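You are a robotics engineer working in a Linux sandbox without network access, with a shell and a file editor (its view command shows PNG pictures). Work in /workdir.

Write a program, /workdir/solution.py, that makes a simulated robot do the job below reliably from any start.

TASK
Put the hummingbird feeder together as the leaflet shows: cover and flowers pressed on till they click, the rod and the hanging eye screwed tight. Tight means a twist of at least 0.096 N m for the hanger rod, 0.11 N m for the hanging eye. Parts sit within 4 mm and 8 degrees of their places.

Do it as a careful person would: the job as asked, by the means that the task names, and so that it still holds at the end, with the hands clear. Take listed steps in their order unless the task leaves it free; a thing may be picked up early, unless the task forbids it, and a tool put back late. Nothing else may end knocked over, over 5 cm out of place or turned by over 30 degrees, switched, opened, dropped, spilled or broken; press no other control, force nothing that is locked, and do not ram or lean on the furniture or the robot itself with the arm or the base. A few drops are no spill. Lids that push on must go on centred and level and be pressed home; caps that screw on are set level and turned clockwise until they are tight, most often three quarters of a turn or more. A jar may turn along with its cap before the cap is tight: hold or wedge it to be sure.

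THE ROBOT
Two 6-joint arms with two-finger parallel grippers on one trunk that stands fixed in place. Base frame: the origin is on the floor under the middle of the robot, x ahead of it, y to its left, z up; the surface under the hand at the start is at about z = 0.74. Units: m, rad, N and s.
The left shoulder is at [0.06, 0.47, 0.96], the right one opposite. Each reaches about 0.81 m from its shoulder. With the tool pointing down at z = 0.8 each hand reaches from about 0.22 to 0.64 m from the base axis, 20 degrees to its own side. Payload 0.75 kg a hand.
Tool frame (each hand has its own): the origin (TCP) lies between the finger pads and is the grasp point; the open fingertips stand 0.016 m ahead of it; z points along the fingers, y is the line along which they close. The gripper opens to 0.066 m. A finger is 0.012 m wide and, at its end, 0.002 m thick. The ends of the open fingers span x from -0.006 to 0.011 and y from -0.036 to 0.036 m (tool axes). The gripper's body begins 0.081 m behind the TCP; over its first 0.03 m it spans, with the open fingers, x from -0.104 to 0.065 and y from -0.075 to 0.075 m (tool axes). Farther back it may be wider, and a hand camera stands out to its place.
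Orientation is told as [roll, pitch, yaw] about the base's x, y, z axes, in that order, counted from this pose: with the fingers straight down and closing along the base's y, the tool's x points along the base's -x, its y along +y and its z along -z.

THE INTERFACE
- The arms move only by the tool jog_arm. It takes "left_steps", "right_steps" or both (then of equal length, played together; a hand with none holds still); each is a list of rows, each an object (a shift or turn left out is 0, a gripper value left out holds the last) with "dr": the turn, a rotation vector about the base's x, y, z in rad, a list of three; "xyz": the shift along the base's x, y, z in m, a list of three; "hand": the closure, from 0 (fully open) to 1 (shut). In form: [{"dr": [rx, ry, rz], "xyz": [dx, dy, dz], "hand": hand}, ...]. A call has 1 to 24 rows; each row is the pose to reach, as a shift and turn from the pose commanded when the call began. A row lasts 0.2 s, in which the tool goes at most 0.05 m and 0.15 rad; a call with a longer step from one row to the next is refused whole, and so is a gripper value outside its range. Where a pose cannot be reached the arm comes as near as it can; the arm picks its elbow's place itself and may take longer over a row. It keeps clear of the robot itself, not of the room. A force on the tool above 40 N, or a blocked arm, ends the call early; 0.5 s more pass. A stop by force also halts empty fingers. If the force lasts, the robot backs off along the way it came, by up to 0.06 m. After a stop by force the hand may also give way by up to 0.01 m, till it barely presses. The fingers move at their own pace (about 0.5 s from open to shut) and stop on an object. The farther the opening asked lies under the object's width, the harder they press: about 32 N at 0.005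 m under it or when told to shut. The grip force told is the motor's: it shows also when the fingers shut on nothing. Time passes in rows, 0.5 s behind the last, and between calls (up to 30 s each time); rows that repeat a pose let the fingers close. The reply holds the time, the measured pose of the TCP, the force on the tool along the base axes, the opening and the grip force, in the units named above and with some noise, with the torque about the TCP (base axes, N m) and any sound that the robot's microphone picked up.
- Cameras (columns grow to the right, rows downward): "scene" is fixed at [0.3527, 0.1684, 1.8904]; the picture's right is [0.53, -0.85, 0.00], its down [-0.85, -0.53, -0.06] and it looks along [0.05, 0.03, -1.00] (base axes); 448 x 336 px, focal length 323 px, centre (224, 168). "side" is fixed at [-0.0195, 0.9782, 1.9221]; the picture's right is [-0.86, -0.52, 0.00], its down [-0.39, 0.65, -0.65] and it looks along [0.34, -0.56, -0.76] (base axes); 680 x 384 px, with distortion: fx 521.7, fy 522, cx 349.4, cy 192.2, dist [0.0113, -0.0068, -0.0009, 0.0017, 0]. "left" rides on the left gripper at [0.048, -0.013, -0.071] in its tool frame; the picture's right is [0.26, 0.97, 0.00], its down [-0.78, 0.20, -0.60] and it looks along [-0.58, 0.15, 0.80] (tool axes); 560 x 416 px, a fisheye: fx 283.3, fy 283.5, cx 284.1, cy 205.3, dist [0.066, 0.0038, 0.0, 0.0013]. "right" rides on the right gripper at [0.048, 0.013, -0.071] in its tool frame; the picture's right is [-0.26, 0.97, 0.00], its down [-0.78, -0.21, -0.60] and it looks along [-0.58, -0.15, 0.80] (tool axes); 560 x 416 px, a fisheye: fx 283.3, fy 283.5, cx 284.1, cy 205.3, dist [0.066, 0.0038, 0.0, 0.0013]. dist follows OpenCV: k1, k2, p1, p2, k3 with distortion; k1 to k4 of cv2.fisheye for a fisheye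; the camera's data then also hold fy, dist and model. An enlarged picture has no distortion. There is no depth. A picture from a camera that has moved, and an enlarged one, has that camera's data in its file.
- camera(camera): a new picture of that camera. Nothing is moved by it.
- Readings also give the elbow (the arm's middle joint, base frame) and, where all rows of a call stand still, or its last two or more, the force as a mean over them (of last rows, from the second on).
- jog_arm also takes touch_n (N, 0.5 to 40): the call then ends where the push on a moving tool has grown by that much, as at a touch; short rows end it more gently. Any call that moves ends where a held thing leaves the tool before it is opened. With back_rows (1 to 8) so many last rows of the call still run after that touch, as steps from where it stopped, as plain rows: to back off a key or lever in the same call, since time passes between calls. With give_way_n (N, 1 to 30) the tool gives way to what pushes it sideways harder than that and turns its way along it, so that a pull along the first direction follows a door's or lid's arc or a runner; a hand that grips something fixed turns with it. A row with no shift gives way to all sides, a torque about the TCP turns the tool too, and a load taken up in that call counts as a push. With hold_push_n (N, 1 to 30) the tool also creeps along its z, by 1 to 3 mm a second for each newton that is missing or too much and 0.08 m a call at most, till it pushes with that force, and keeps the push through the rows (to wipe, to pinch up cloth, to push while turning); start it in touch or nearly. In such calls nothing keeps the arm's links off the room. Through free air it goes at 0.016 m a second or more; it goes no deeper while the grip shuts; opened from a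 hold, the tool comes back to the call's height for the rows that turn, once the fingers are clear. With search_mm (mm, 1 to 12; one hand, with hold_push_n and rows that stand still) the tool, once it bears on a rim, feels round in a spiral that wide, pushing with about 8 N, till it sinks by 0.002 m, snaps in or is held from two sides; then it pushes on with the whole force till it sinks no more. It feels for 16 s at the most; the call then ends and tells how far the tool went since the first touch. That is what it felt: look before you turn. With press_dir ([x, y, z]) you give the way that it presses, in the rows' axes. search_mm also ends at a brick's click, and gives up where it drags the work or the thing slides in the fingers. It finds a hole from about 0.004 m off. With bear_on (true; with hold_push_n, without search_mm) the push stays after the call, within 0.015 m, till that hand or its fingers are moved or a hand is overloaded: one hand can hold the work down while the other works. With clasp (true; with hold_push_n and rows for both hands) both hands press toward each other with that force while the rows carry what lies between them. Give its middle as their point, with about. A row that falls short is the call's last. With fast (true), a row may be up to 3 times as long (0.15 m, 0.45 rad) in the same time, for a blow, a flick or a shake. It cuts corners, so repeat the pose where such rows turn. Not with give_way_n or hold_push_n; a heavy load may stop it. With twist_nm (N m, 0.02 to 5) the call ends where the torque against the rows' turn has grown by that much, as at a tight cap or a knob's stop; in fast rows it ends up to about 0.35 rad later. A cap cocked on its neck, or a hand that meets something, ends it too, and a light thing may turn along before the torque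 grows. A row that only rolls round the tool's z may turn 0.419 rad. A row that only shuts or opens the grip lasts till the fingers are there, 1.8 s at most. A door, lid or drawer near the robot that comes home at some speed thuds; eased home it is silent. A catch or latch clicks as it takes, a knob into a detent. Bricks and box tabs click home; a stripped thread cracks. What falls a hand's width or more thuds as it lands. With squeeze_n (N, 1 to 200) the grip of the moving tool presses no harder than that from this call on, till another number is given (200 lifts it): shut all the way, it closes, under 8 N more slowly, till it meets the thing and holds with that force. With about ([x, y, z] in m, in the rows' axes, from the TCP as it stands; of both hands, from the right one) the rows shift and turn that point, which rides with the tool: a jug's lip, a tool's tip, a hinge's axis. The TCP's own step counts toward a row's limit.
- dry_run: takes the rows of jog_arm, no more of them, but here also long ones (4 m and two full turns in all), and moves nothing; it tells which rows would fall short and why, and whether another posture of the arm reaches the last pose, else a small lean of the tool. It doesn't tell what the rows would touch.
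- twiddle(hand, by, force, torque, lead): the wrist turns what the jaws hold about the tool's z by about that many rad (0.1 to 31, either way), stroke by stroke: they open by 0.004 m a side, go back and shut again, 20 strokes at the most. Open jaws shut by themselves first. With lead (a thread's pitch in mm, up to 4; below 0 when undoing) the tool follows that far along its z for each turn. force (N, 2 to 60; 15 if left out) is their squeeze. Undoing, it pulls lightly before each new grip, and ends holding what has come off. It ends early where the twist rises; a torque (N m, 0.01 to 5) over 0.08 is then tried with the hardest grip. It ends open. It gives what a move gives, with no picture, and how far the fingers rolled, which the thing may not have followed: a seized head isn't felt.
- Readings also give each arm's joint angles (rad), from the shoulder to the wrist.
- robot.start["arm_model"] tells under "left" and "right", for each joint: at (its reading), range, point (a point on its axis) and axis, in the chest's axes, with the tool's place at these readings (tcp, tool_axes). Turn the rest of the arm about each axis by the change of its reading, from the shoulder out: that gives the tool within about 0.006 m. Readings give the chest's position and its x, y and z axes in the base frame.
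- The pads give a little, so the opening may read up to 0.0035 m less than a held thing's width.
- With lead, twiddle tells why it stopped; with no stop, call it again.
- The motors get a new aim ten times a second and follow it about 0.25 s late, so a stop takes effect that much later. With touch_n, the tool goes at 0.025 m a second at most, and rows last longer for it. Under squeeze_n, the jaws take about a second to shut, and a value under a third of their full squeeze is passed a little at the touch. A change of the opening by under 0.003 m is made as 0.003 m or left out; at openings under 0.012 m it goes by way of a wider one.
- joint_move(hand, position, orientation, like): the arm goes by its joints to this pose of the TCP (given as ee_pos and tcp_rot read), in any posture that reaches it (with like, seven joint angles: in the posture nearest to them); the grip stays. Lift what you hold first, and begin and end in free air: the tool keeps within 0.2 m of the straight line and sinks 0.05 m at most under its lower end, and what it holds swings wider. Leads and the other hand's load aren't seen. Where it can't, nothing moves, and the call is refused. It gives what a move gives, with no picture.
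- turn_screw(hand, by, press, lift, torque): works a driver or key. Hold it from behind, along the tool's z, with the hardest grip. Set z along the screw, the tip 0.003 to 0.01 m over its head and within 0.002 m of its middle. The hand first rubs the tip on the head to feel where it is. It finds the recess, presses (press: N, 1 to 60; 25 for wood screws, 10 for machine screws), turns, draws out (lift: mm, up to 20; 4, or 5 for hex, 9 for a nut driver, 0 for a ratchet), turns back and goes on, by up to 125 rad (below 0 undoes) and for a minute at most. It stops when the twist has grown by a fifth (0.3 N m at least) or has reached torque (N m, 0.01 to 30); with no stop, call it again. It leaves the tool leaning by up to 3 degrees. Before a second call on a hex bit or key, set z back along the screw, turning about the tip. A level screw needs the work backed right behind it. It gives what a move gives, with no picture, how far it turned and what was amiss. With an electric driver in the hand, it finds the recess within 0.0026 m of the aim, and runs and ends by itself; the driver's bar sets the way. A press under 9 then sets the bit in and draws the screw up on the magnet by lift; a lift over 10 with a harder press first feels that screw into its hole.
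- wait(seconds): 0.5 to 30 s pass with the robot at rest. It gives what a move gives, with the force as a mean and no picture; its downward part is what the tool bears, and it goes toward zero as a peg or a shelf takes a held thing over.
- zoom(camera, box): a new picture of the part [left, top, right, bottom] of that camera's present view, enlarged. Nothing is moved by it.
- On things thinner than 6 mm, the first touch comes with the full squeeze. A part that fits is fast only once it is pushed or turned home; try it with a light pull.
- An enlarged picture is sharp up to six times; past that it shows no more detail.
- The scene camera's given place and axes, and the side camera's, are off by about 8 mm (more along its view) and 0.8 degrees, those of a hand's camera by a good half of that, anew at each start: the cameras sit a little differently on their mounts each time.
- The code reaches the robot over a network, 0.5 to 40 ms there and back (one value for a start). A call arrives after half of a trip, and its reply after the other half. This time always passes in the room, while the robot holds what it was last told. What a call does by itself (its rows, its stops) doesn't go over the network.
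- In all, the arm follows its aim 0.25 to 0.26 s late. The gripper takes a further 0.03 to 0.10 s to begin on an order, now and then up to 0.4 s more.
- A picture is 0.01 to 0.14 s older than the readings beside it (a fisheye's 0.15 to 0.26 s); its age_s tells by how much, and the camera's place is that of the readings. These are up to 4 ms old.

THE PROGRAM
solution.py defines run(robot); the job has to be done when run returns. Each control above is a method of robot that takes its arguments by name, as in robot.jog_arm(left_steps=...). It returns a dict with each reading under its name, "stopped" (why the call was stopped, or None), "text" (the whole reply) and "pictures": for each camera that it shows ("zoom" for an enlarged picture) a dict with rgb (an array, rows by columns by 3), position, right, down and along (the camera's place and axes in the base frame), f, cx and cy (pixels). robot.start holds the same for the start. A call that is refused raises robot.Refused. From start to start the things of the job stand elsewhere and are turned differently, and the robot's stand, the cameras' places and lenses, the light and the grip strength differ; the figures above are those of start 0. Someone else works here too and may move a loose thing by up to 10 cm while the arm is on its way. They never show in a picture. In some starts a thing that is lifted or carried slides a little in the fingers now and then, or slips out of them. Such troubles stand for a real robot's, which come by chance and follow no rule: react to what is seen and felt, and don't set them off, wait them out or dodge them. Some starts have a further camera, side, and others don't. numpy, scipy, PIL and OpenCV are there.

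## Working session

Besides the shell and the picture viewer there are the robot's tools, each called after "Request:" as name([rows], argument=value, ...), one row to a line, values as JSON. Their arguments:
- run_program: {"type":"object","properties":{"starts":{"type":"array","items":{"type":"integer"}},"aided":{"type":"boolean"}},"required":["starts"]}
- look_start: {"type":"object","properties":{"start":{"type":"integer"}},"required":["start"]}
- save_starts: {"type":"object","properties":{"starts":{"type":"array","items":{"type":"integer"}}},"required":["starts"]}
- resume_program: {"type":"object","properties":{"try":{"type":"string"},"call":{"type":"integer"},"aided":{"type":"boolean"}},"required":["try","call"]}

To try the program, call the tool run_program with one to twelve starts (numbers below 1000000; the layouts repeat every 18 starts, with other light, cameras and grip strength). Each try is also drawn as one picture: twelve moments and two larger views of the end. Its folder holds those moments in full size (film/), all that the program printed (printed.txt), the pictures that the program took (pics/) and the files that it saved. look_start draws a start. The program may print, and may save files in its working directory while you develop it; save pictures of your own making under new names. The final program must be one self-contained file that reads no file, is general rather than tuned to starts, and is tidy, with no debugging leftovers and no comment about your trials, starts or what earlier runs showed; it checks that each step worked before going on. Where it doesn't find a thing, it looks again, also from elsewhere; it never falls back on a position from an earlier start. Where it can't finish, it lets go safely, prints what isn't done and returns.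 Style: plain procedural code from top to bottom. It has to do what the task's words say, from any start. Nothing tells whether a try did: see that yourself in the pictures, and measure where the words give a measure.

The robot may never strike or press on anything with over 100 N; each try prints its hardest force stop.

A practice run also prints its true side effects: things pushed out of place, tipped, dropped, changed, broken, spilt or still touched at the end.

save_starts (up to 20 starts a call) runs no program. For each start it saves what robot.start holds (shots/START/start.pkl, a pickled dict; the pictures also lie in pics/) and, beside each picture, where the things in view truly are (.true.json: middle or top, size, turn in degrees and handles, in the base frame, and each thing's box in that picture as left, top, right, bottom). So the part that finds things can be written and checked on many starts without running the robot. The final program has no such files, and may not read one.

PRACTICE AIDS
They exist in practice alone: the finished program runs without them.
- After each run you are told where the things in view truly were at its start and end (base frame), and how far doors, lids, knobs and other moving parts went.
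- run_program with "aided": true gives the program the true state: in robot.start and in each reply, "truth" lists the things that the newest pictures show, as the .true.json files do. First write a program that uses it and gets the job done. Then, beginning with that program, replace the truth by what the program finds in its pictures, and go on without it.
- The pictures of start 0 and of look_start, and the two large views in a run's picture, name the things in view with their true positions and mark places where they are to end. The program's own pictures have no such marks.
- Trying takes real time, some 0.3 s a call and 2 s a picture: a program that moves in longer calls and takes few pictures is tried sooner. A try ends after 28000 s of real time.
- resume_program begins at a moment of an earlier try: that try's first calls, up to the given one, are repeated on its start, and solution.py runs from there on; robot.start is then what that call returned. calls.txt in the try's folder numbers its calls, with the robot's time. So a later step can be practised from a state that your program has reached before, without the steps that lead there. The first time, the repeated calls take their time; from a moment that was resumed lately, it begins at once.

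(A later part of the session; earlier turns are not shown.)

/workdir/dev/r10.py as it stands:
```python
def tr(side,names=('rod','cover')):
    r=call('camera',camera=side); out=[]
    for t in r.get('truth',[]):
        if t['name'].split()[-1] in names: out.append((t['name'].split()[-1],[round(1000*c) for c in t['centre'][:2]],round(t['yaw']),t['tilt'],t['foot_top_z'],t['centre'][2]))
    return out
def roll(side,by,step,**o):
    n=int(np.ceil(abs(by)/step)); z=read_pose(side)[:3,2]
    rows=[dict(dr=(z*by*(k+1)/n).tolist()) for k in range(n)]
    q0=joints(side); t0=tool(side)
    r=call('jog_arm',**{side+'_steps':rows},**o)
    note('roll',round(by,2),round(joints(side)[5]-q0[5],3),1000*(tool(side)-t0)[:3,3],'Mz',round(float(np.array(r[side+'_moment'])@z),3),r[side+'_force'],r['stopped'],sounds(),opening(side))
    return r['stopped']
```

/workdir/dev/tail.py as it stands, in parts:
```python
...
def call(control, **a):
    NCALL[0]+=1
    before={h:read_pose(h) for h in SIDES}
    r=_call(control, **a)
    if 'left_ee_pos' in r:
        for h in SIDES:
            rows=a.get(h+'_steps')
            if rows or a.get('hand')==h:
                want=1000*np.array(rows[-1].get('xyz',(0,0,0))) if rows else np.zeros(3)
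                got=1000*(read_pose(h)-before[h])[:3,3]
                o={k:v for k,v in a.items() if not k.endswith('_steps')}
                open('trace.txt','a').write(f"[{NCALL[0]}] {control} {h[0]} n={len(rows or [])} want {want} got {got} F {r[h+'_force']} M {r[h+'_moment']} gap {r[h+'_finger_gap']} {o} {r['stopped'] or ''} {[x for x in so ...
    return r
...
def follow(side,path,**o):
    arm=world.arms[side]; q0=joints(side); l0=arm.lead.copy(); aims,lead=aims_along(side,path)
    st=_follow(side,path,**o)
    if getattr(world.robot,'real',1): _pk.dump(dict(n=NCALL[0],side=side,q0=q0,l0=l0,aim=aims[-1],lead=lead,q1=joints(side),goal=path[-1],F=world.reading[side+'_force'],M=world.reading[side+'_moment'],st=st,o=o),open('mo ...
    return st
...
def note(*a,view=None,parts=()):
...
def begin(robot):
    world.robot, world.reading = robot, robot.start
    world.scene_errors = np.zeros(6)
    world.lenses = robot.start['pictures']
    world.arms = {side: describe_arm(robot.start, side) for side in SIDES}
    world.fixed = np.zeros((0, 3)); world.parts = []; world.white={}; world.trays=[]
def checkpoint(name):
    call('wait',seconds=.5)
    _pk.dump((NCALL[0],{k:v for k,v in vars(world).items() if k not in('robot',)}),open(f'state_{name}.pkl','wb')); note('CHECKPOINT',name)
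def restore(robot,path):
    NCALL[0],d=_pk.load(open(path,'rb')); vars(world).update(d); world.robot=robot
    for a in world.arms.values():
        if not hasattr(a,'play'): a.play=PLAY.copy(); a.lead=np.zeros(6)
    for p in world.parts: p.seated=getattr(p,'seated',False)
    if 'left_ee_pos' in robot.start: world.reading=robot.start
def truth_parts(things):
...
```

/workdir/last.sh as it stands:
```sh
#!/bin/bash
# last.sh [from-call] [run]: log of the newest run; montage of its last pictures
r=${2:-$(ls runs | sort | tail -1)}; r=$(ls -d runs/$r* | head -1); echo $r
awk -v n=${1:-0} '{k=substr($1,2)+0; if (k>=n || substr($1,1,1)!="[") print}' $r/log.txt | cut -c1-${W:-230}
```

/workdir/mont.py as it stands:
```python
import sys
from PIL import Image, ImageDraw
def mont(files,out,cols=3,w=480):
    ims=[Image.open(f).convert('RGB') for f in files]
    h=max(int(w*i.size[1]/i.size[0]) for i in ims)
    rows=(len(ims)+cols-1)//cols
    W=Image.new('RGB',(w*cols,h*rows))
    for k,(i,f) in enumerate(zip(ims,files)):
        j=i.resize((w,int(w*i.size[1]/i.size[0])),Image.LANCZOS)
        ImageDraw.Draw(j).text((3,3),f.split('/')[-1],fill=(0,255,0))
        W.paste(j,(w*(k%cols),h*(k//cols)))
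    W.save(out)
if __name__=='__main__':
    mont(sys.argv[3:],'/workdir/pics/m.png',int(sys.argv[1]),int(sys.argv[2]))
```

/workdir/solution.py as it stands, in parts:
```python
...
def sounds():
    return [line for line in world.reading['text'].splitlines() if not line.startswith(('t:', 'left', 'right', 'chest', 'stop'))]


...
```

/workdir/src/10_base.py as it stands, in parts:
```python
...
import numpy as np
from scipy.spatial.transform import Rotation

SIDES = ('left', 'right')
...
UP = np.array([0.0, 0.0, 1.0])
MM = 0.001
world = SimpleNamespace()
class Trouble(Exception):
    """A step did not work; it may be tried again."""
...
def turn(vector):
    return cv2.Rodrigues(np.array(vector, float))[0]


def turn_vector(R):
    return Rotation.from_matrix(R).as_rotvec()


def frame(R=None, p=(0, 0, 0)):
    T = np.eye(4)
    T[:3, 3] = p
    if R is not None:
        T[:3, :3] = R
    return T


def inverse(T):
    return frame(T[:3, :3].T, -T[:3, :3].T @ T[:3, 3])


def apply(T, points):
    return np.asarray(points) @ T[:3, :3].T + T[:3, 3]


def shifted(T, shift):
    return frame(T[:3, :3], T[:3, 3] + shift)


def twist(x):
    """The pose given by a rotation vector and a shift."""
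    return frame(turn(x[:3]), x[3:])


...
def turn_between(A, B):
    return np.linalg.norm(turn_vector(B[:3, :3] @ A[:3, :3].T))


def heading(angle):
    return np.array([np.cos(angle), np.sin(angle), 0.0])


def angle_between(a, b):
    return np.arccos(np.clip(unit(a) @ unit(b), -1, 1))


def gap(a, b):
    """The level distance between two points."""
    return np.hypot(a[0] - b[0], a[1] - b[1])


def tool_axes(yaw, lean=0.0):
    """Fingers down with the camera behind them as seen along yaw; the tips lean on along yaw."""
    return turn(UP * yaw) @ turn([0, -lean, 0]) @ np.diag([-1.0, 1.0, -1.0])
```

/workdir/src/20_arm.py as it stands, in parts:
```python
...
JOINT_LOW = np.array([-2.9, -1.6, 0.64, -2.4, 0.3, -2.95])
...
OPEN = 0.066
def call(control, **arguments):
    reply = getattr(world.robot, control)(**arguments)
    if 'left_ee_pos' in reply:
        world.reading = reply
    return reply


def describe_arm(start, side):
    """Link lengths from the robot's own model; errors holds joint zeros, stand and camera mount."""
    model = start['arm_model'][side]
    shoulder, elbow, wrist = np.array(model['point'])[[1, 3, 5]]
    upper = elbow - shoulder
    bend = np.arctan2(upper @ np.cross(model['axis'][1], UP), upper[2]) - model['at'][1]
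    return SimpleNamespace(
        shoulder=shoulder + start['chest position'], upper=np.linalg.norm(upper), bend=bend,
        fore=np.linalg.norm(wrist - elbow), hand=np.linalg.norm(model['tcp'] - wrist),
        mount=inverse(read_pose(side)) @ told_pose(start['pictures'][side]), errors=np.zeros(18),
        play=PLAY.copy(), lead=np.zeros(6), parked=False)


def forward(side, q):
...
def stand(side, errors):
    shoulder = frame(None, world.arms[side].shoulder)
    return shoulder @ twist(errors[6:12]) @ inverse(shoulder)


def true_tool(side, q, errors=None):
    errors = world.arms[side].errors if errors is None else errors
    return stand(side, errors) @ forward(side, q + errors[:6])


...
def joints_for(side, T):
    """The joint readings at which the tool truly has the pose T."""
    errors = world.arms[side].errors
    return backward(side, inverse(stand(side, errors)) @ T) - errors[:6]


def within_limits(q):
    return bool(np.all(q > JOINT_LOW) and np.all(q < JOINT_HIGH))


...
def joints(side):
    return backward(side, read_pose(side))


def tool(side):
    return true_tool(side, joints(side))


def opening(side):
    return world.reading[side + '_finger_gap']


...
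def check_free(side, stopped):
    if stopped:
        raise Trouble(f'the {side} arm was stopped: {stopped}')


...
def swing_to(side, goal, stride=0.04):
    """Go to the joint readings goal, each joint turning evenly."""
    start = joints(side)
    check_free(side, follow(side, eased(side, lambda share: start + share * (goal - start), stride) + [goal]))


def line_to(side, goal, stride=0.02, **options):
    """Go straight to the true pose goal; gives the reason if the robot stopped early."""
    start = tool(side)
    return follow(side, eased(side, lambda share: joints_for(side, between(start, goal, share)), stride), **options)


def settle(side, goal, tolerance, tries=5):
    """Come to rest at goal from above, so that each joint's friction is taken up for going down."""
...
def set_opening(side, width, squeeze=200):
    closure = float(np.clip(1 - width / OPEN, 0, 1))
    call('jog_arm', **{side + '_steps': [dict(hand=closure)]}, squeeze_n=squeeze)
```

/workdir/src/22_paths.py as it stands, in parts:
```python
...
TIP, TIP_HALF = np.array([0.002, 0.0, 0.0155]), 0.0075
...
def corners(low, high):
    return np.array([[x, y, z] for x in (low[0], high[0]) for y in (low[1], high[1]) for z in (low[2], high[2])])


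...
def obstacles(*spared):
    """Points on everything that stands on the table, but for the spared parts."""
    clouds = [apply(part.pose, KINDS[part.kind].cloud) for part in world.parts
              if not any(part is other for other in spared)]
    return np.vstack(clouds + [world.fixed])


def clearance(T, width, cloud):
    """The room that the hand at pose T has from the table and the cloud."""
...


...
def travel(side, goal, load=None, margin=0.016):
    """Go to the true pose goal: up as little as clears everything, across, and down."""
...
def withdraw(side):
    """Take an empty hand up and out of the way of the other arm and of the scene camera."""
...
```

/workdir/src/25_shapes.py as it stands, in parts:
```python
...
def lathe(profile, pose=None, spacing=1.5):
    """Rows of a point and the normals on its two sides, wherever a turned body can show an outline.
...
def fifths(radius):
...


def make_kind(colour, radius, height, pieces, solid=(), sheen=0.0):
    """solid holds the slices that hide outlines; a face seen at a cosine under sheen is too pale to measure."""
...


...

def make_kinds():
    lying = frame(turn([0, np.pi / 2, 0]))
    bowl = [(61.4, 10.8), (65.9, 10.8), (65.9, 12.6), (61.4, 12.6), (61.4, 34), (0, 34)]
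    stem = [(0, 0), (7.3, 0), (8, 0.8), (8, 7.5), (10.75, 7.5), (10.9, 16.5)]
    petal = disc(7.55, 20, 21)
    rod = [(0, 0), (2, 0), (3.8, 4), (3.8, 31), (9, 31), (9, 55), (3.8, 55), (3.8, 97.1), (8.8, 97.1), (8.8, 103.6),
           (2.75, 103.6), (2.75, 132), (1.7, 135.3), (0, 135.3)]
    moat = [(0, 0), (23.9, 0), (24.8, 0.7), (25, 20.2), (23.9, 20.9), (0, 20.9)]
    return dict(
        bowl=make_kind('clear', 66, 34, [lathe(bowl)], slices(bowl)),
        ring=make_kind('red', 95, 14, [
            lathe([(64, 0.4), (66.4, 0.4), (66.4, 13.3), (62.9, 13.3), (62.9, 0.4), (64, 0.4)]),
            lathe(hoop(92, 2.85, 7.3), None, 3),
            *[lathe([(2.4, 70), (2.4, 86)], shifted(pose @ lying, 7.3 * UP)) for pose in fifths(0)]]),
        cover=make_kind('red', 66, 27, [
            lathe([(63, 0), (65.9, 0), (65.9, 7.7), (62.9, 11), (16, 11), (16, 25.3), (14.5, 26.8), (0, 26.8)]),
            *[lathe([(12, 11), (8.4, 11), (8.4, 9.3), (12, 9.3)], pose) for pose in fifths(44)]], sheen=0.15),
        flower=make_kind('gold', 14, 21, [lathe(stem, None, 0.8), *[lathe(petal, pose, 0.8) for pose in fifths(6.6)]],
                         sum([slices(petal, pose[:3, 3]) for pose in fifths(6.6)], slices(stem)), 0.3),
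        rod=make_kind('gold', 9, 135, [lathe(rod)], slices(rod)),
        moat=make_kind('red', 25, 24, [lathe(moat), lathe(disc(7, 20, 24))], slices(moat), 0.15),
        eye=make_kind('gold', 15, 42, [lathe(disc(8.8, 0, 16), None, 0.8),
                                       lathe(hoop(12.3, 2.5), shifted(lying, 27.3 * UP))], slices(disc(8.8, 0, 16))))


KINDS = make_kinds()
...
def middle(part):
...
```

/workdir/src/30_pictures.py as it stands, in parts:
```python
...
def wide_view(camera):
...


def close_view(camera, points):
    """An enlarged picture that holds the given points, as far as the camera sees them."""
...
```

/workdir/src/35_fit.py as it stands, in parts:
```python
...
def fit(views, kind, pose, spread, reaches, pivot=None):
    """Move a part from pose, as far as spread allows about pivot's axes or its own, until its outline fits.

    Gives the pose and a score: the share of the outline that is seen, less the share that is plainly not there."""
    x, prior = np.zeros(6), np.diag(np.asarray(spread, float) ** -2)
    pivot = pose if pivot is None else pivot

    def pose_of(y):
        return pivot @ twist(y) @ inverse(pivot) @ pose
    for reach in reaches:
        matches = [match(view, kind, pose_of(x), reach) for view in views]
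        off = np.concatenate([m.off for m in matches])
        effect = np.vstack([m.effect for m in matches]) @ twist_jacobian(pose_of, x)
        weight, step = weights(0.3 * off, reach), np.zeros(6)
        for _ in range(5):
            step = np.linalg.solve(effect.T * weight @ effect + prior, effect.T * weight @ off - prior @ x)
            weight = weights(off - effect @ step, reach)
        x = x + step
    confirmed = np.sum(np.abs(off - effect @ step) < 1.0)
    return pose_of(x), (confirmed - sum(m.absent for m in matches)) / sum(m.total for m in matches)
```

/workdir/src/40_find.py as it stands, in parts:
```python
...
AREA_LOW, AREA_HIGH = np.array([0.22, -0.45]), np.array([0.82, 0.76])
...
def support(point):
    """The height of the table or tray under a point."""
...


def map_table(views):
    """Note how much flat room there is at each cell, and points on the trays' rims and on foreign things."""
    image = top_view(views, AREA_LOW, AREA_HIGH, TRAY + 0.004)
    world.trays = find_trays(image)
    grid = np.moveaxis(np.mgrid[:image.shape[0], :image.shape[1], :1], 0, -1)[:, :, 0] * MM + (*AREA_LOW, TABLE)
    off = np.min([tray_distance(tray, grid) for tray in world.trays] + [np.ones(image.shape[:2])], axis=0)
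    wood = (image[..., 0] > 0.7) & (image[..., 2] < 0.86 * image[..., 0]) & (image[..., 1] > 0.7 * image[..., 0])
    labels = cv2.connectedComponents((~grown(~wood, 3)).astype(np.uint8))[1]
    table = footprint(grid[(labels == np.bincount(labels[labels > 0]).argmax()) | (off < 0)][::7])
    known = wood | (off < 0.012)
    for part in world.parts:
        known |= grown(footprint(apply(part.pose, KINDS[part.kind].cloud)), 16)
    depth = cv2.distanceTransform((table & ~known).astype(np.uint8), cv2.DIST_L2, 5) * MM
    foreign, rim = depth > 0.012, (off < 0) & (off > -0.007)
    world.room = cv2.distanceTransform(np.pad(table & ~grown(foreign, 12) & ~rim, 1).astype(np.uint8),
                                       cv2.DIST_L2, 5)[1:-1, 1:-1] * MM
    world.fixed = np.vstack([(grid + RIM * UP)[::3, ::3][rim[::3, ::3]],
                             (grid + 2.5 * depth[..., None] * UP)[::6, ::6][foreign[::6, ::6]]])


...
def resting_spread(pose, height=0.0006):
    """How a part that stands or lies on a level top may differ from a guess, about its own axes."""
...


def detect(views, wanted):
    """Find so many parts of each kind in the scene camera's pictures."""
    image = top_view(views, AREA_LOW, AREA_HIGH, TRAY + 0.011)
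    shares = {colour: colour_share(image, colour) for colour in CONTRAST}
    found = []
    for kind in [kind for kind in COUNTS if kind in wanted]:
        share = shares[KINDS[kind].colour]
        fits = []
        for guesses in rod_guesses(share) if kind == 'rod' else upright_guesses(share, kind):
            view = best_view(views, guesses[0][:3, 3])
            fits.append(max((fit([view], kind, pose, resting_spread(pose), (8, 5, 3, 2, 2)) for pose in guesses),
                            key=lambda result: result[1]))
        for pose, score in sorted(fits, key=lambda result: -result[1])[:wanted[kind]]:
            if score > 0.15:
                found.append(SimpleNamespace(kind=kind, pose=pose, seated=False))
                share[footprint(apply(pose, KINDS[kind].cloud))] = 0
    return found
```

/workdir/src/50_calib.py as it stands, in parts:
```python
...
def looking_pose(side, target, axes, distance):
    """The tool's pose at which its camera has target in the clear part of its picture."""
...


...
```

```bash
cd /workdir && mkdir -p old && cp -r src old/src_c3 && python3 - <<'EOF'
import re
def sub(path,a,b,count=1):
    s=open(path).read(); assert a in s,(path,a); open(path,'w').write(s.replace(a,b,count))
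sub('src/10_base.py','from scipy.spatial.transform import Rotation','from scipy.spatial.transform import Rotation')
sub('src/20_arm.py',"""        world.reading = reply
    return reply""","""        world.reading = reply
    world.heard += [line for line in reply['text'].splitlines() if line.startswith('heard')]
    return reply""")
sub('src/20_arm.py',"lead=np.zeros(6), parked=False)","lead=np.zeros(6), parked=False, load=None)")
sub('src/25_shapes.py',"""def make_kinds():""","""def make_cover(holes):
    body = [(63, 0), (65.9, 0), (65.9, 7.7), (62.9, 11), (16, 11), (16, 25.3), (14.5, 26.8), (0, 26.8)]
    hole = [(12, 11), (8.4, 11), (8.4, 9.3), (12, 9.3)]
    return make_kind('red', 66, 27, [lathe(body), *[lathe(hole, fifths(44)[k]) for k in holes]], sheen=0.15)


def make_kinds():""")
sub('src/25_shapes.py',"""        cover=make_kind('red', 66, 27, [
            lathe([(63, 0), (65.9, 0), (65.9, 7.7), (62.9, 11), (16, 11), (16, 25.3), (14.5, 26.8), (0, 26.8)]),
            *[lathe([(12, 11), (8.4, 11), (8.4, 9.3), (12, 9.3)], pose) for pose in fifths(44)]], sheen=0.15),
""","""        cover=make_cover(range(5)),
""")
sub('src/35_fit.py',"/ sum(m.total for m in matches)","/ max(1, sum(m.total for m in matches))")
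sub('src/40_find.py',"(off < 0) & (off > -0.007)","(off < 0.002) & (off > -0.009)")
sub('src/40_find.py',"SimpleNamespace(kind=kind, pose=pose, seated=False)","SimpleNamespace(kind=kind, pose=pose, seated=False, hole=None)")
EOF
cat > src/60_handle.py <<'EOF'

# ---------------------------------------------------------------- planning grips

# height of the grip on the part, how far the fingertips' lowest corner reaches past it, width there, opening to come with
HOLDS = dict(bowl=(26, 9, 17.4, 34), ring=(7.3, 4.5, 5.7, 18), cover=(21, 7, 32, 46), flower=(20, 6.5, 26, 40),
             rod=(46, 4.3, 18, 30), moat=(13, 8, 50, 64), eye=(11, 7, 17.6, 34))
LEANS = dict(bowl=(-30, 30), ring=(0, 0), cover=(-50, 50), flower=(-50, 50), rod=(-90, -45), moat=(-50, 50), eye=(-50, 50))
HOVER = 0.045


def grasp_pose(kind, yaw, lean):
    """The tool's pose in the part's axes; the rod is taken as it lies, the other parts as they stand."""
    height, past = np.array(HOLDS[kind][:2]) * MM
    R = tool_axes(yaw, lean)
    down = (np.sign(lean) * heading(yaw) if kind == 'rod' else -UP) @ R
    ahead = (past - TIP_HALF * abs(down[0])) / down[2]
    point = height * UP + (0.092 * heading(yaw - np.pi / 2) if kind == 'ring' else 0)
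    return frame(R, point + R @ (0 if kind == 'eye' else -TIP[0], 0, ahead - TIP[2]))


def grasp_yaws(part):
    if part.kind == 'eye':
        return np.radians([90, 270])
    if part.kind == 'flower':
        return np.radians(np.arange(18, 360, 36))
    if part.kind == 'ring':
        return np.radians(np.arange(5) * 72 + 126)
    if part.kind == 'rod':
        upward = np.arctan2(part.pose[2, 1], part.pose[2, 0])
        return upward + np.radians(np.r_[-20:21:5, 160:201:5])
    return np.radians(np.arange(0, 360, 15))


def grasp_leans(part):
    low, high = LEANS[part.kind]
    return np.radians(np.arange(low, high + 1, 5 if part.kind == 'rod' else 10))


def posture_cost(side, T, width, cloud, least=0.002):
    """How awkward it is to come down to the pose T; inf where it cannot be done."""
    cost = 0.0
    for height in (0, HOVER):
        q = joints_for(side, shifted(T, height * UP))
        if not within_limits(q):
            return np.inf
        cost = max(cost, 0.3 * abs(q[3]) + 0.05 * abs(q[5]) + 1.5 * max(0, 0.9 - q[2]) + 1.5 * max(0, 0.7 - q[4]))
    room = min(clearance(shifted(T, height * UP), width, cloud) for height in (0, 0.015, 0.03))
    lean = angle_between(T[:3, 2], -UP)
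    cost += sum(gap(T[:3, 3], failed[:3, 3]) < 0.02 and turn_between(T, failed) < 0.5 for failed in world.failed)
    return cost + 40 * max(0, 0.01 - room) + 0.7 * lean ** 2 + 0.15 * lean if room > least else np.inf


def best_pick(side, part, lean, cloud):
    width = HOLDS[part.kind][3] * MM
    return min((posture_cost(side, part.pose @ grasp_pose(part.kind, yaw, lean), width, cloud), yaw)
               for yaw in grasp_yaws(part))


def best_drop(side, kind, grasp, seat, cloud):
    """The cost and the tool's pose for setting a part so held on a seat, turned about the upright as suits the arm."""
    width, centre = (HOLDS[kind][2] + 10) * MM, frame(None, apply(seat, (0, 0, KINDS[kind].height / 2)))
    poses = [centre @ frame(turn(UP * yaw)) @ inverse(centre) @ seat @ grasp for yaw in np.radians(np.arange(0, 360, 12))]
    return min(((posture_cost(side, T, width, cloud), T) for T in poses), key=lambda choice: choice[0])


def plan_move(part, seats, leans):
    """The cheapest way to take the part to one of the seats: cost, side, lean and the seat's key."""
    cloud, best = obstacles(part), (np.inf, None, None, None)
    picks = sorted((*best_pick(side, part, lean, cloud), side, lean) for side in SIDES for lean in leans)
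    for cost, yaw, side, lean in picks:
        for key, seat in seats.items():
            if cost < best[0]:
                total = cost + best_drop(side, part.kind, grasp_pose(part.kind, yaw, lean), seat, cloud)[0]
                best = (total, side, lean, key) if total < best[0] else best
    return best


# ---------------------------------------------------------------- choosing places

def free_spots(part, room, apart):
    """Level places with so much room from rims and edges, and so far apart from the other parts."""
    spots = AREA_LOW + np.argwhere(world.room[::10, ::10] > room) * 10 * MM
    for other in world.parts:
        if other is not part:
            axis = apply(other.pose, np.linspace(0, KINDS[other.kind].height, 8)[:, None] * UP)
            distance = np.linalg.norm(spots[:, None] - axis[:, :2], axis=2).min(axis=1)
            spots = spots[distance > KINDS[other.kind].radius + apart]
    return spots


def shoulder_gap(side, spots):
    return np.linalg.norm(spots[..., :2] - world.arms[side].shoulder[:2], axis=-1)


def moved_to(part, spot):
    """The part's pose if it stood at the spot as it stands now."""
    here, there = middle(part), np.r_[spot, 0]
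    return shifted(part.pose, (there - here) * (1, 1, 0) + (support(there) - support(here)) * UP)


def best_spots(spots, costs, count):
    """The cheapest few spots, no two of them close together."""
    chosen = []
    for spot in spots[np.argsort(costs)]:
        if len(chosen) < count and all(gap(spot, other) > 0.03 for other in chosen):
            chosen.append(spot)
    return chosen


def site_cost(spots):
    """The left arm has to stand upright over the feeder; the right one should reach it as well as may be."""
    return shoulder_gap('right', spots) + 10 * np.maximum(0, np.abs(shoulder_gap('left', spots) - 0.45) - 0.06)


def plan_relay(part, seats, leans):
    """Where to put a part first so that it can go on to a seat from there: cost, side, lean and place."""
    radius = max(KINDS[part.kind].radius, KINDS[part.kind].height / 2)
    spots = free_spots(part, radius + 0.015, radius + 0.03)
    near = min(SIDES, key=lambda side: shoulder_gap(side, middle(part)))
    costs = np.maximum(*[np.abs(shoulder_gap(side, spots) - 0.4) for side in ('left', near)])
    start, best = part.pose, (np.inf, None, None, None)
    for count, spot in enumerate(best_spots(spots, costs, 16)):
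        place = moved_to(part, spot)
        cost, side, lean, _ = plan_move(part, {0: place}, grasp_leans(part))
        if cost < best[0]:
            part.pose = place
            cost += plan_move(part, seats, leans)[0]
            part.pose = start
            best = (cost, side, lean, place) if cost < best[0] else best
        if count >= 3 and np.isfinite(best[0]):
            break
    return best


# ---------------------------------------------------------------- looking at parts from near by

def box_of(part, margin):
    cloud = KINDS[part.kind].cloud
    return apply(part.pose, corners(cloud.min(axis=0) - margin, cloud.max(axis=0) + margin))


def reaches(view, part, off):
    """Ever shorter search lengths for a part that may lie so far off."""
    reach = off * view['f'] / np.linalg.norm(middle(part) - view['pose'][:3, 3])
    return [r for r in (40, 28, 20, 14, 10, 7) if r < reach] + [7, 5, 3, 3, 2, 2]


def locate(view, part, spread, off, least=0.15, pivot=None, twists=((0, 0, 0),)):
    pivot = part.pose if pivot is None else pivot
    starts = [pivot @ frame(turn(spin)) @ inverse(pivot) @ part.pose for spin in twists]
    pose, score = max((fit([view], part.kind, start, spread, reaches(view, part, off), pivot) for start in starts),
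                      key=lambda result: result[1])
    note('locate', part.kind, round(score, 2), 1000 * (pose - part.pose)[:3, 3], np.degrees(turn_vector(pose[:3, :3] @ part.pose[:3, :3].T)), view=view, parts=[(part.kind, pose)])
    if score < least:
        raise Trouble(f'the {part.kind} is not where it was')
    part.pose = pose


def look_at(side, part, off=0.005):
    spins = [-0.4, 0, 0.4] if part.kind == 'flower' else [0]
    locate(close_view(side, box_of(part, off + 0.003)), part, resting_spread(part.pose, 2e-5), off,
           twists=[(0, 0, spin) for spin in spins])


def look_in_hand(side, part, *more):
    """See how the part sits in the fingers; gives the picture, which also holds the points in more."""
    part.pose = tool(side) @ part.in_hand
    view = wide_view(side) if part.kind == 'ring' else close_view(side, np.vstack([box_of(part, 0.004), *more]))
    hand = true_tool(side, view['joints'])
    twists = [(0, 0, spin) for spin in (np.arange(-4, 5) * 0.08 if part.kind == 'ring' else [0])]
    locate(view, part, (0.02, 0.05, 0.1, 0.002, 0.0005, 0.0003), 0.004, 0.05, hand @ frame(None, 0.7 * TIP), twists)
    part.in_hand = inverse(hand) @ part.pose
    return view


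def the(kind):
    return next(part for part in world.parts if part.kind == kind)


def feeder_base():
    """The part of the feeder that tells best where it stands."""
    return the('cover') if the('cover').seated else the('bowl')


def look_at_feeder(view, off=0.004, least=0.05):
    base = feeder_base()
    before = base.pose
    locate(view, base, resting_spread(base.pose, 2e-5) * (0.1, 0.1, 1, 1, 1, 1), off, least)
    for part in world.parts:
        if part.seated and part is not base:
            part.pose = base.pose @ inverse(before) @ part.pose


def look_down_on(side, part, distance):
    """Hold the camera straight over a part and take a picture of it."""
    withdraw(SIDES[side == 'left'])
    cloud = obstacles()
    poses = [looking_pose(side, middle(part), tool_axes(yaw, -0.27), distance) for yaw in np.radians(np.arange(0, 360, 20))]
    cost, T = min(((posture_cost(side, T, OPEN, cloud) + 0.1 * turn_between(T, tool(side)), T) for T in poses),
                  key=lambda choice: choice[0])
    if not np.isfinite(cost):
        raise Trouble(f'the {side} hand cannot look down on the {part.kind}')
    set_opening(side, OPEN)
    travel(side, T)
    return close_view(side, box_of(part, 0.012))


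# ---------------------------------------------------------------- taking, carrying and setting down

def lower(side, depth, force):
    """Go straight down by depth, or until something is touched; tells whether it was."""
    start, count = tool(side), int(max(depth, 0) / 0.003) + 1
    path = [joints_for(side, shifted(start, -depth * UP * min(1, k / count))) for k in range(1, count + 2)]
    stopped = follow(side, path, touch_n=force)
    note('lower', round(1000 * depth, 1), 1000 * (tool(side) - start)[:3, 3], stopped, world.reading[side + '_force'])
    return bool(stopped)


def press(side, force, seconds=1.2, **options):
    """Push straight down with the given force; the push stays."""
    start = tool(side)
    reply = call('jog_arm', **{side + '_steps': [dict(xyz=[0, 0, 0])] * round(seconds / 0.2)}, hold_push_n=force, press_dir=[0, 0, -1], **options)
    note('press', force, options, 1000 * (tool(side) - start)[:3, 3], reply['stopped'], reply[side + '_force'], world.heard)


def check_grip(side, kind):
    if abs(opening(side) - HOLDS[kind][2] * MM + 0.001) > 0.004:
        raise Trouble(f'the {kind} is not between the fingers')


def pick_pose(side, part, lean):
    cost, yaw = best_pick(side, part, lean, obstacles(part))
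    if not np.isfinite(cost):
        raise Trouble(f'the {side} hand cannot get at the {part.kind}')
    return part.pose @ grasp_pose(part.kind, yaw, lean)


def take(side, part, lean):
    """Come down over a part, look at it once more, and close the fingers on it."""
    note('TAKE', part.kind, side, np.degrees(lean), 1000 * middle(part))
    withdraw(SIDES[side == 'left'])
    set_opening(side, OPEN)
    travel(side, shifted(pick_pose(side, part, lean), HOVER * UP))
    look_at(side, part)
    goal = pick_pose(side, part, lean)
    set_opening(side, HOLDS[part.kind][3] * MM)
    if turn_between(tool(side), goal) > 0.1:
        travel(side, shifted(goal, HOVER * UP))
    settle(side, shifted(goal, 0.015 * UP), 0.001, 3)
    if lower(side, tool(side)[2, 3] - goal[2, 3], 8) and tool(side)[2, 3] > goal[2, 3] + 0.004:
        world.failed.append(goal)
        raise Trouble(f'the fingers met something beside the {part.kind}')
    set_opening(side, 0)
    note('grip', 1000 * (tool(side) - goal)[:3, 3], opening(side), world.reading[side + '_gripper_force'])
    check_grip(side, part.kind)
    world.arms[side].load = part
    part.in_hand = inverse(tool(side)) @ part.pose
    part.in_hand[1, 3] -= (inverse(tool(side)) @ goal)[1, 3]


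def aimed(side, part, seat):
    """The tool's pose that puts the held part on the seat, turned about the upright as it is now."""
    centre = frame(None, (0, 0, KINDS[part.kind].height / 2))
    offset = (tool(side) @ part.in_hand)[:3, :3] @ seat[:3, :3].T
    yaw = np.arctan2(offset[1, 0] - offset[0, 1], offset[0, 0] + offset[1, 1])
    return frame(turn(UP * yaw) @ seat[:3, :3], (seat @ centre)[:3, 3]) @ inverse(part.in_hand @ centre)


def carry_over(side, part, seat, height):
    cost, goal = best_drop(side, part.kind, inverse(part.in_hand), seat, obstacles(part))
    if not np.isfinite(cost):
        raise Trouble(f'the {side} hand cannot bring the {part.kind} to its place')
    check_free(side, line_to(side, shifted(tool(side), 0.02 * UP), 0.01))
    travel(side, shifted(goal, height * UP), part)
    check_grip(side, part.kind)


def let_go(side, part, seat):
    """Open the fingers on a part that rests on the seat, and draw them away."""
    pose = aimed(side, part, seat) @ part.in_hand
    part.pose = pose if part.seated else shifted(pose, (tool(side) @ part.in_hand - pose)[:3, 3] * (1, 1, 0))
    set_opening(side, (HOLDS[part.kind][2] + 12) * MM)
    world.arms[side].load = None
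    away = -tool(side)[:3, 2] * 0.05 + 0.01 * UP if part.seated and part.kind == 'rod' else HOVER * UP
    check_free(side, line_to(side, shifted(tool(side), away)))


def set_down(side, part, place):
    """Stand the held part on the table or a tray, and see where it has come to rest."""
    carry_over(side, part, place, 0.02)
    look_in_hand(side, part)
    settle(side, shifted(aimed(side, part, place), 0.008 * UP), 0.002, 3)
    lower(side, 0.016, 4)
    let_go(side, part, place)
    set_opening(side, OPEN)
    look_at(side, part)
EOF
cat > src/70_steps.py <<'EOF'

# ---------------------------------------------------------------- putting parts on the feeder

# height on the feeder's base part when home; how far above that a part first meets the feeder, and comes to rest
SEATS = dict(ring=(12.6, 21.4, 0), cover=(27.5, 6.5, 1.7), flower=(3.5, 7.5, 0.5), rod=(-4.2, 31, 7.6),
             moat=(99.4, 31.7, 0), eye=(123.4, 8, 5))


def seat_of(kind, hole=None):
    place = np.eye(4) if hole is None else fifths(0.044)[hole]
    return feeder_base().pose @ shifted(place, SEATS[kind][0] * MM * UP)


def fetch(part, holes=(None,)):
    """Take the part in the hand that can bring it home, by way of a nearer place if need be; gives hand and hole."""
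    seats = {hole: seat_of(part.kind, hole) for hole in holes}
    leans = [0.0] if part.kind == 'eye' else grasp_leans(part)
    cost, side, lean, hole = plan_move(part, seats, leans)
    if not np.isfinite(cost):
        cost, side, lean, place = plan_relay(part, seats, leans)
        if np.isfinite(cost):
            take(side, part, lean)
            set_down(side, part, place)
            cost, side, lean, hole = plan_move(part, seats, leans)
    note('PLAN', part.kind, cost, side, lean, hole)
    if not np.isfinite(cost):
        raise Trouble(f'no hand can bring the {part.kind} to the feeder')
    if part.kind == 'cover':
        look_at_feeder(look_down_on(side, the('bowl'), 0.19), least=0.3)
    take(side, part, lean)
    return side, hole


def insert(side, part, hole=None):
    """Line the held part up over its seat by sight, and lower it till it rests there."""
    mouth, rest = np.array(SEATS[part.kind][1:]) * MM
    carry_over(side, part, seat_of(part.kind, hole), mouth + 0.018)
    if part.kind == 'eye':
        swing_to(side, np.r_[joints(side)[:5], STROKE_START])
    for attempt in range(3):
        for _ in range(2):
            view = look_in_hand(side, part, box_of(feeder_base(), 0.005))
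            if part.kind != 'cover':
                look_at_feeder(view)
            goal = aimed(side, part, seat_of(part.kind, hole))
            settle(side, shifted(goal, (mouth + 0.004) * UP), 0.0005)
            note('settled', 1000 * (tool(side) - goal)[:3, 3])
        world.heard = []
        lower(side, mouth + 0.008, 4)
        note('z', 1000 * (tool(side) - goal)[:3, 3])
        if tool(side)[2, 3] > goal[2, 3] + rest + 0.003 and part.kind != 'ring':
            press(side, 10, search_mm=3)
            note('z', 1000 * (tool(side) - goal)[:3, 3])
        check_grip(side, part.kind)
        if tool(side)[2, 3] < goal[2, 3] + rest + 0.003 or clicked():
            return
        check_free(side, line_to(side, shifted(goal, (mouth + 0.018) * UP), 0.01))
    raise Trouble(f'the {part.kind} does not go onto its seat')


def clicked():
    return any(word in sound for sound in world.heard for word in ('snap', 'click'))


def press_home(side, part):
    for force in (10, 16, 22, 28, 34):
        if not clicked():
            press(side, force)
    press(side, 1)
    if not clicked():
        raise Trouble(f'the {part.kind} did not click')


def leave_on_feeder(side, part, hole=None):
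    part.seated, part.hole = True, hole
    let_go(side, part, seat_of(part.kind, hole))


# ---------------------------------------------------------------- screwing

# twist asked for, pitch, height of the fingertips on the part, and the turn of the hand back to a new grip
THREADS = dict(rod=(0.096, 1.25 * MM, 94 * MM, 1.5 * np.pi), eye=(0.11, 1.0 * MM, 4 * MM, np.pi))
STROKE_START, STROKE_END = -2.5, 2.2
TWIST_MARGIN = 0.06


def roll(side, axis, angles, **options):
    """Turn the hand about its own axis; gives the twist that it then bears, and whether it was stopped."""
    reply = call('jog_arm', **{side + '_steps': [dict(dr=(axis * angle).tolist()) for angle in angles]}, **options)
    note('roll', round(angles[-1], 2), round(joints(side)[5], 2), 1000 * tool(side)[:3, 3], round(-reply[side + '_moment'] @ axis, 3) if 0 else round(-axis @ reply[side + '_moment'], 3), reply[side + '_force'], opening(side), reply['stopped'], world.heard)
    return -axis @ reply[side + '_moment'], bool(reply['stopped'])


def upright_pose(side, part, left, wrist):
    """The tool straight over a part that has so far left to go down its thread, with this angle of the wrist."""
    point = apply(seat_of(part.kind), (0, 0, left + THREADS[part.kind][2] + TIP[2]))
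    T = frame(tool_axes(0.0), point)
    for _ in range(2):
        T = T @ frame(turn(UP * (wrist - joints_for(side, T)[5])))
    return T


def grip_anew(side, part, left, wrist):
    """See where the feeder stands now, and close the open fingers round the part."""
    look_at_feeder(close_view(side, box_of(feeder_base(), 0.008)), 0.006)
    goal = upright_pose(side, part, left, wrist)
    settle(side, goal, 0.001, 4)
    set_opening(side, 0)
    note('regrip', 1000 * (tool(side) - goal)[:3, 3], opening(side))
    check_grip(side, part.kind)


def stroke(side, axis, wanted, push):
    """Turn the held part on while pressing the feeder onto the table; tells whether it bore the wanted twist."""
    borne, stopped = 0.0, False
    while joints(side)[5] < STROKE_END - 0.1 and borne < 0.09 and not stopped:
        angle = min(STROKE_END - joints(side)[5], 3.2)
        angles = np.linspace(0, angle, int(angle / 0.16) + 2)[1:]
        borne, stopped = roll(side, axis, [*angles, angle, angle], hold_push_n=push, twist_nm=0.1)
    for _ in range(8 if stopped or borne >= 0.09 else 0):
        borne = roll(side, axis, [0.04, 0.08, 0.08, 0.08, 0.08], hold_push_n=push + 3)[0]
        if borne > wanted:
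            return True
    return False


def screw_tight(side, part):
    """Turn a part that the fingers hold from above, stroke by stroke, until it is tight."""
    tight, pitch, _, back = THREADS[part.kind]
    left, push = SEATS[part.kind][2] * MM, 5
    while left > -3 * pitch:
        axis, start = forward(side, joints(side) + world.arms[side].lead)[:3, 2], joints(side)[5]
        done = stroke(side, axis, tight + TWIST_MARGIN, push)
        left -= (joints(side)[5] - start) / (2 * np.pi) * pitch
        note('STROKE', done, 1000 * left)
        press(side, 1)
        set_opening(side, 0.046)
        world.arms[side].load, part.seated, part.pose = None, True, shifted(seat_of(part.kind), max(left, 0) * UP)
        if done:
            check_free(side, line_to(side, shifted(tool(side), 0.05 * UP)))
            return
        push = min(push + 2, 11) if left < 0 else push
        if joints(side)[5] - back > JOINT_LOW[5] + 0.1:
            roll(side, axis, np.linspace(0, -back, 14)[1:])
        grip_anew(side, part, max(left, 0), joints(side)[5])
    raise Trouble(f'the {part.kind} does not come tight')


# ---------------------------------------------------------------- the steps of the leaflet

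def place_bowl():
    """Stand the bowl where the ring has room and the arms can work over it."""
    bowl = the('bowl')
    for room, apart in ((0.095, 0.125), (0.085, 0.11), (0.075, 0.1)):
        spots = free_spots(bowl, room, apart)
        if len(spots) and site_cost(spots).min() < 1.1:
            break
    if not len(spots):
        raise Trouble('there is no room for the feeder')
    site = spots[site_cost(spots).argmin()]
    note('SITE', site, room, site_cost(site))
    if gap(site, middle(bowl)) > 0.015:
        place = moved_to(bowl, site)
        cost, side, lean, _ = plan_move(bowl, {0: place}, grasp_leans(bowl))
        if not np.isfinite(cost):
            raise Trouble('no hand can move the bowl')
        take(side, bowl, lean)
        set_down(side, bowl, place)
    bowl.seated = True


def put_on(kind):
    part = the(kind)
    side, _ = fetch(part)
    insert(side, part)
    if kind == 'cover':
        press_home(side, part)
    leave_on_feeder(side, part)
    if kind == 'cover':
        look_at_feeder(look_down_on(side, part, 0.19), least=0.3)


def open_holes():
    return [hole for hole in range(5) if all(part.hole != hole for part in world.parts)]


def press_in_flower():
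    loose = [part for part in world.parts if part.kind == 'flower' and not part.seated]
    flower = min(loose, key=lambda part: gap(middle(part), middle(the('cover'))))
    side, hole = fetch(flower, open_holes())
    insert(side, flower, hole)
    press_home(side, flower)
    leave_on_feeder(side, flower, hole)
    KINDS['cover'] = make_cover(open_holes())


def screw_in_rod():
    rod = the('rod')
    left = SEATS['rod'][2] * MM
    rod.pose = shifted(seat_of('rod'), left * UP)
    withdraw('right')
    set_opening('left', 0.046)
    travel('left', shifted(upright_pose('left', rod, left, STROKE_START), 0.055 * UP))
    grip_anew('left', rod, left, STROKE_START)
    screw_tight('left', rod)


def screw_on_eye():
    eye = the('eye')
    side, _ = fetch(eye)
    insert(side, eye)
    screw_tight(side, eye)
EOF
sed -i "s/round(-reply\[side + '_moment'\] @ axis, 3) if 0 else //" src/70_steps.py
python3 - <<'EOF'
p='/workdir/dev/tail.py'; s=open(p).read()
s=s.replace("[x for x in sounds() if 'joints allow' not in x]","[x for x in r['text'].splitlines() if not x.startswith(('t:','left','right','chest','stop')) and 'joints allow' not in x]")
s=s.replace("world.trays=[]\n","world.trays=[]; world.heard=[]; world.failed=[]\n",1)
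s=s.replace("    for p in world.parts: p.seated=getattr(p,'seated',False)\n","""        a.load=getattr(a,'load',None)
    for p in world.parts: p.seated=getattr(p,'seated',False); p.hole=getattr(p,'hole',None)
    world.heard=[]; world.failed=getattr(world,'failed',[])
    if any(p.kind=='cover' for p in world.parts): KINDS['cover']=make_cover([] if all(p.seated for p in world.parts if p.kind=='flower') else open_holes())
""")
open(p,'w').write(s)
EOF
cat > dev/r13.py <<'EOF'
def run(robot):
    restore(robot,'/workdir/runs/029_start0/state_collar.pkl')
    rod=the('rod'); rod.seated=True
    line_to('left',shifted(tool('left'),.06*UP))
    screw_in_rod(); note(tr('left'))
    checkpoint('rodtight')
    put_on('moat'); note(tr('left',('moat','rod','cover')))
    checkpoint('moat')
    eye=the('eye'); side,_=fetch(eye)
    checkpoint('eyeheld')
    insert(side,eye); note(tr('left',('moat','rod','eye')))
    checkpoint('eyeon')
EOF
sed -i '/^def roll/,$d' dev/r10.py
./build.sh tail r10 r13
```

```text
(no output)
```

Request:
resume_program(try="029_start0", call=339, aided=true)

```text
start 0: the program crashed; ended at 712 s after 36 calls; force stops 0; side effects: feeder rod is still touched; picture: runs/033_start0/film.png
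truly, at the start (base frame, m): nectar bowl middle [0.559, 0.286, 0.757], turned -135.0 degrees; perch ring middle [0.45, 0.585, 0.751], turned -90.0 degrees; ant moat middle [0.693, -0.178, 0.752], turned 27.0 degrees; feeder cover middle [0.565, 0.023, 0.757], turned -94.0 degrees; feeding flower middle [0.364, 0.07, 0.754], turned -90.0 degrees; feeding flower middle [0.364, 0.008, 0.754], turned -90.0 degrees; feeding flower middle [0.364, -0.054, 0.754], turned -90.0 degrees; feeding flower middle [0.447, 0.099, 0.754], turned -168.0 degrees; feeding flower middle [0.55, 0.13, 0.75], turned 11.0 degrees; hanger rod middle [0.618, 0.606, 0.753], turned -180.0 degrees; hanging eye middle [0.422, -0.117, 0.765], turned -90.0 degrees; cream parts tray middle [0.482, -0.025, 0.747], turned -90.0 degrees
truly, at the end (base frame, m): nectar bowl middle [0.432, 0.229, 0.757], turned -144.0 degrees; perch ring middle [0.43, 0.229, 0.759], turned -174.0 degrees; ant moat middle [0.693, -0.178, 0.752], turned 27.0 degrees; feeder cover middle [0.432, 0.229, 0.781], turned 115.0 degrees; feeding flower middle [0.472, 0.247, 0.781], turned -15.0 degrees; feeding flower middle [0.426, 0.272, 0.781], turned 55.0 degrees; feeding flower middle [0.389, 0.237, 0.781], turned 140.0 degrees; feeding flower middle [0.462, 0.196, 0.781], turned 126.0 degrees; feeding flower middle [0.41, 0.19, 0.781], turned 13.0 degrees; hanger rod middle [0.432, 0.229, 0.837], turned 12.0 degrees; hanging eye middle [0.422, -0.117, 0.765], turned -90.0 degrees; cream parts tray middle [0.482, -0.025, 0.747], turned -90.0 degrees; hummingbird feeder leaflet middle [0.814, 0.287, 0.873], turned -92.0 degrees; cream parts tray middle [0.49, 0.596, 0.747], turned -90.0 degrees
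Traceback (most recent call last):
  File "solution.py", line 1548, in run
    screw_in_rod(); note(tr('left'))
    ~~~~~~~~~~~~^^
  File "solution.py", line 1460, in screw_in_rod
    screw_tight('left', rod)
    ~~~~~~~~~~~^^^^^^^^^^^^^
  File "solution.py", line 1400, in screw_tight
    grip_anew(side, part, max(left, 0), joints(side)[5])
    ~~~~~~~~~^^^^^^^^^^^^^^^^^^^^^^^^^^^^^^^^^^^^^^^^^^^
  File "solution.py", line 1365, in grip_anew
    check_grip(side, part.kind)
    ~~~~~~~~~~^^^^^^^^^^^^^^^^^
  File "solution.py", line 1187, in check_grip
    raise Trouble(f'the {kind} is not between the fingers')
<run_path>.Trouble: the rod is not between the fingers
```

```bash
cd /workdir && W=220 ./last.sh
```

```text
runs/033_start0
[344] locate cover 0.51 [-1.82 -0.76  0.  ] [ 0.   -0.   -0.02] v0344_1
[347] regrip [ 0.68  0.09 -0.77] 0.017
[348] roll 3.2 0.7 [438.74 234.09 877.43] -0.001 [-4.3, 5.3, 8.9] 0.017 None []
[349] roll 1.5 2.17 [439.25 233.5  876.81] 0.107 [6.9, -3.7, 7.9] 0.017 None []
[350] roll 0.08 2.25 [439.25 233.51 876.81] 0.077 [6.3, -2.2, 12.1] 0.017 None []
[351] roll 0.08 2.33 [439.36 233.43 876.7 ] 0.088 [5.0, -2.2, 11.6] 0.017 None []
[352] roll 0.08 2.41 [439.27 233.24 876.7 ] 0.064 [5.4, -2.7, 10.4] 0.017 None []
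[353] roll 0.08 2.49 [439.19 233.27 876.69] 0.056 [6.4, -4.0, 11.1] 0.017 None []
[354] roll 0.08 2.58 [439.4  233.1  876.58] 0.014 [4.2, -2.0, 15.7] 0.017 None []
[355] roll 0.08 2.65 [439.31 233.1  876.59] 0.002 [3.3, -1.2, 10.4] 0.017 None []
[356] roll 0.08 2.74 [439.12 232.9  876.59] 0.034 [3.6, -1.2, 14.0] 0.017 None []
[357] roll 0.08 2.81 [439.03 232.9  876.61] 0.061 [3.0, -0.9, 9.9] 0.017 None []
[357] STROKE False 6.543666001134943
[358] press 1 {} [-0.5   0.26  0.12] None [-1.4, 1.2, 0.6] []
[360] roll -4.71 -1.84 [434.94 234.73 863.  ] 0.012 [9.0, -4.8, -1.8] 0.0459 None []
[361] locate cover 0.4 [-0.83 -1.56 -0.  ] [ 0.    0.   -0.11] v0361_2
[365] regrip [ 0.86 -0.09  0.13] 0.017
[366] roll 3.2 1.35 [439.61 233.75 872.52] 0.058 [-1.7, 3.4, 7.5] 0.017 None []
[367] roll 0.85 2.18 [440.52 232.5  872.36] 0.068 [2.0, 1.5, 11.6] 0.017 None []
[367] STROKE False 5.741557169019392
[368] press 1 {} [-2.54 -0.26  0.11] None [-0.8, 2.1, 1.1] []
[370] roll -4.71 -2.51 [434.26 232.24 859.63] 0.042 [5.3, -3.3, -2.4] 0.0459 None []
[371] locate cover 0.16 [-0.5  -9.98 -0.  ] [-0.   0.  -0.8] v0371_3
[375] regrip [ 0.07  1.08 -1.59] 0.0108
```

```bash
cd /workdir && tail -22 runs/033_start0/trace.txt | cut -c1-200; python3 mont.py 3 560 runs/033_start0/v0*.jpg
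```

```text
[352] jog_arm l n=5 want [0 0 0] got [-0.1 -0.2  0. ] F [5.4, -2.7, 10.4] M [0.08, 0.12, 0.07] gap 0.017 {'hold_push_n': 8}  []
[353] jog_arm l n=5 want [0 0 0] got [-0.1  0.   0. ] F [6.4, -4.0, 11.1] M [0.21, 0.29, 0.07] gap 0.017 {'hold_push_n': 8}  []
[354] jog_arm l n=5 want [0 0 0] got [ 0.2 -0.2 -0.1] F [4.2, -2.0, 15.7] M [0.18, 0.32, 0.03] gap 0.017 {'hold_push_n': 8}  []
[355] jog_arm l n=5 want [0 0 0] got [-0.1  0.   0. ] F [3.3, -1.2, 10.4] M [0.07, -0.03, 0.0] gap 0.017 {'hold_push_n': 8}  []
[356] jog_arm l n=5 want [0 0 0] got [-0.2 -0.2  0. ] F [3.6, -1.2, 14.0] M [0.2, 0.32, 0.05] gap 0.017 {'hold_push_n': 8}  []
[357] jog_arm l n=5 want [0 0 0] got [-0.1  0.   0. ] F [3.0, -0.9, 9.9] M [0.12, -0.01, 0.06] gap 0.017 {'hold_push_n': 8}  []
[358] jog_arm l n=6 want [0 0 0] got [-0.5  0.3  0.1] F [-1.4, 1.2, 0.6] M [-0.1, -0.25, -0.01] gap 0.017 {'hold_push_n': 1, 'press_dir': [0, 0, -1]}  []
[359] jog_arm l n=1 want [0 0 0] got [-0.3 -0.1 -0.2] F [2.7, -0.9, 2.5] M [0.04, -0.02, 0.0] gap 0.0459 {'squeeze_n': 200}  []
[360] jog_arm l n=13 want [0 0 0] got [ -3.6   2.  -13.9] F [9.0, -4.8, -1.8] M [0.08, 0.17, 0.02] gap 0.0459 {}  []
[362] jog_arm l n=10 want [ 2.56 -3.4  10.65] got [ 5.1 -5.2 26.5] F [-1.1, 0.8, 2.0] M [-0.08, -0.11, 0.0] gap 0.0459 {}  []
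[363] jog_arm l n=10 want [ -3.07   2.12 -15.62] got [ -1.2   3.1 -13.5] F [0.6, 0.5, 3.7] M [0.19, 0.16, -0.06] gap 0.0459 {}  []
[364] jog_arm l n=10 want [-0.8  -0.57 -1.11] got [-0.6 -1.1 -1.6] F [1.5, -0.8, 2.6] M [0.19, 0.14, -0.05] gap 0.0459 {}  []
[365] jog_arm l n=1 want [0 0 0] got [-0.1 -0.2 -0.5] F [1.4, 0.8, 7.2] M [0.1, 0.08, 0.01] gap 0.017 {'squeeze_n': 200}  []
[366] jog_arm l n=23 want [0 0 0] got [ 1.7  2.3 -1.2] F [-1.7, 3.4, 7.5] M [-0.01, 0.04, 0.06] gap 0.017 {'hold_push_n': 5, 'twist_nm': 0.1}  []
[367] jog_arm l n=8 want [0 0 0] got [ 1.  -1.4  0. ] F [2.0, 1.5, 11.6] M [-0.04, 0.04, 0.07] gap 0.017 {'hold_push_n': 5, 'twist_nm': 0.1}  []
[368] jog_arm l n=6 want [0 0 0] got [-2.5 -0.2  0.1] F [-0.8, 2.1, 1.1] M [-0.25, -0.22, 0.01] gap 0.017 {'hold_push_n': 1, 'press_dir': [0, 0, -1]}  []
[369] jog_arm l n=1 want [0 0 0] got [-0.3 -0.3 -0.1] F [-0.7, 0.5, 1.1] M [-0.06, -0.2, -0.04] gap 0.0459 {'squeeze_n': 200}  []
[370] jog_arm l n=13 want [0 0 0] got [ -3.6   0.3 -12.8] F [5.3, -3.3, -2.4] M [-0.09, -0.04, 0.04] gap 0.0459 {}  []
[372] jog_arm l n=10 want [  1.98 -10.56  -7.1 ] got [  6.1 -11.6  10.3] F [1.0, -1.1, 3.6] M [0.18, 0.17, -0.05] gap 0.0459 {}  []
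[373] jog_arm l n=10 want [ -4.32   1.15 -17.11] got [ -4.8   1.7 -18.5] F [-2.0, 1.4, 0.8] M [-0.09, -0.08, 0.02] gap 0.0459 {}  []
[374] jog_arm l n=10 want [ 0.42 -0.4   0.62] got [ 1.5 -0.1  1.3] F [1.4, -1.3, 3.6] M [0.16, 0.18, 0.01] gap 0.0459 {}  []
[375] jog_arm l n=1 want [0 0 0] got [-0.6  0.4 -1.6] F [-2.5, 2.3, 3.0] M [-0.13, -0.27, 0.0] gap 0.0108 {'squeeze_n': 200}  []
```

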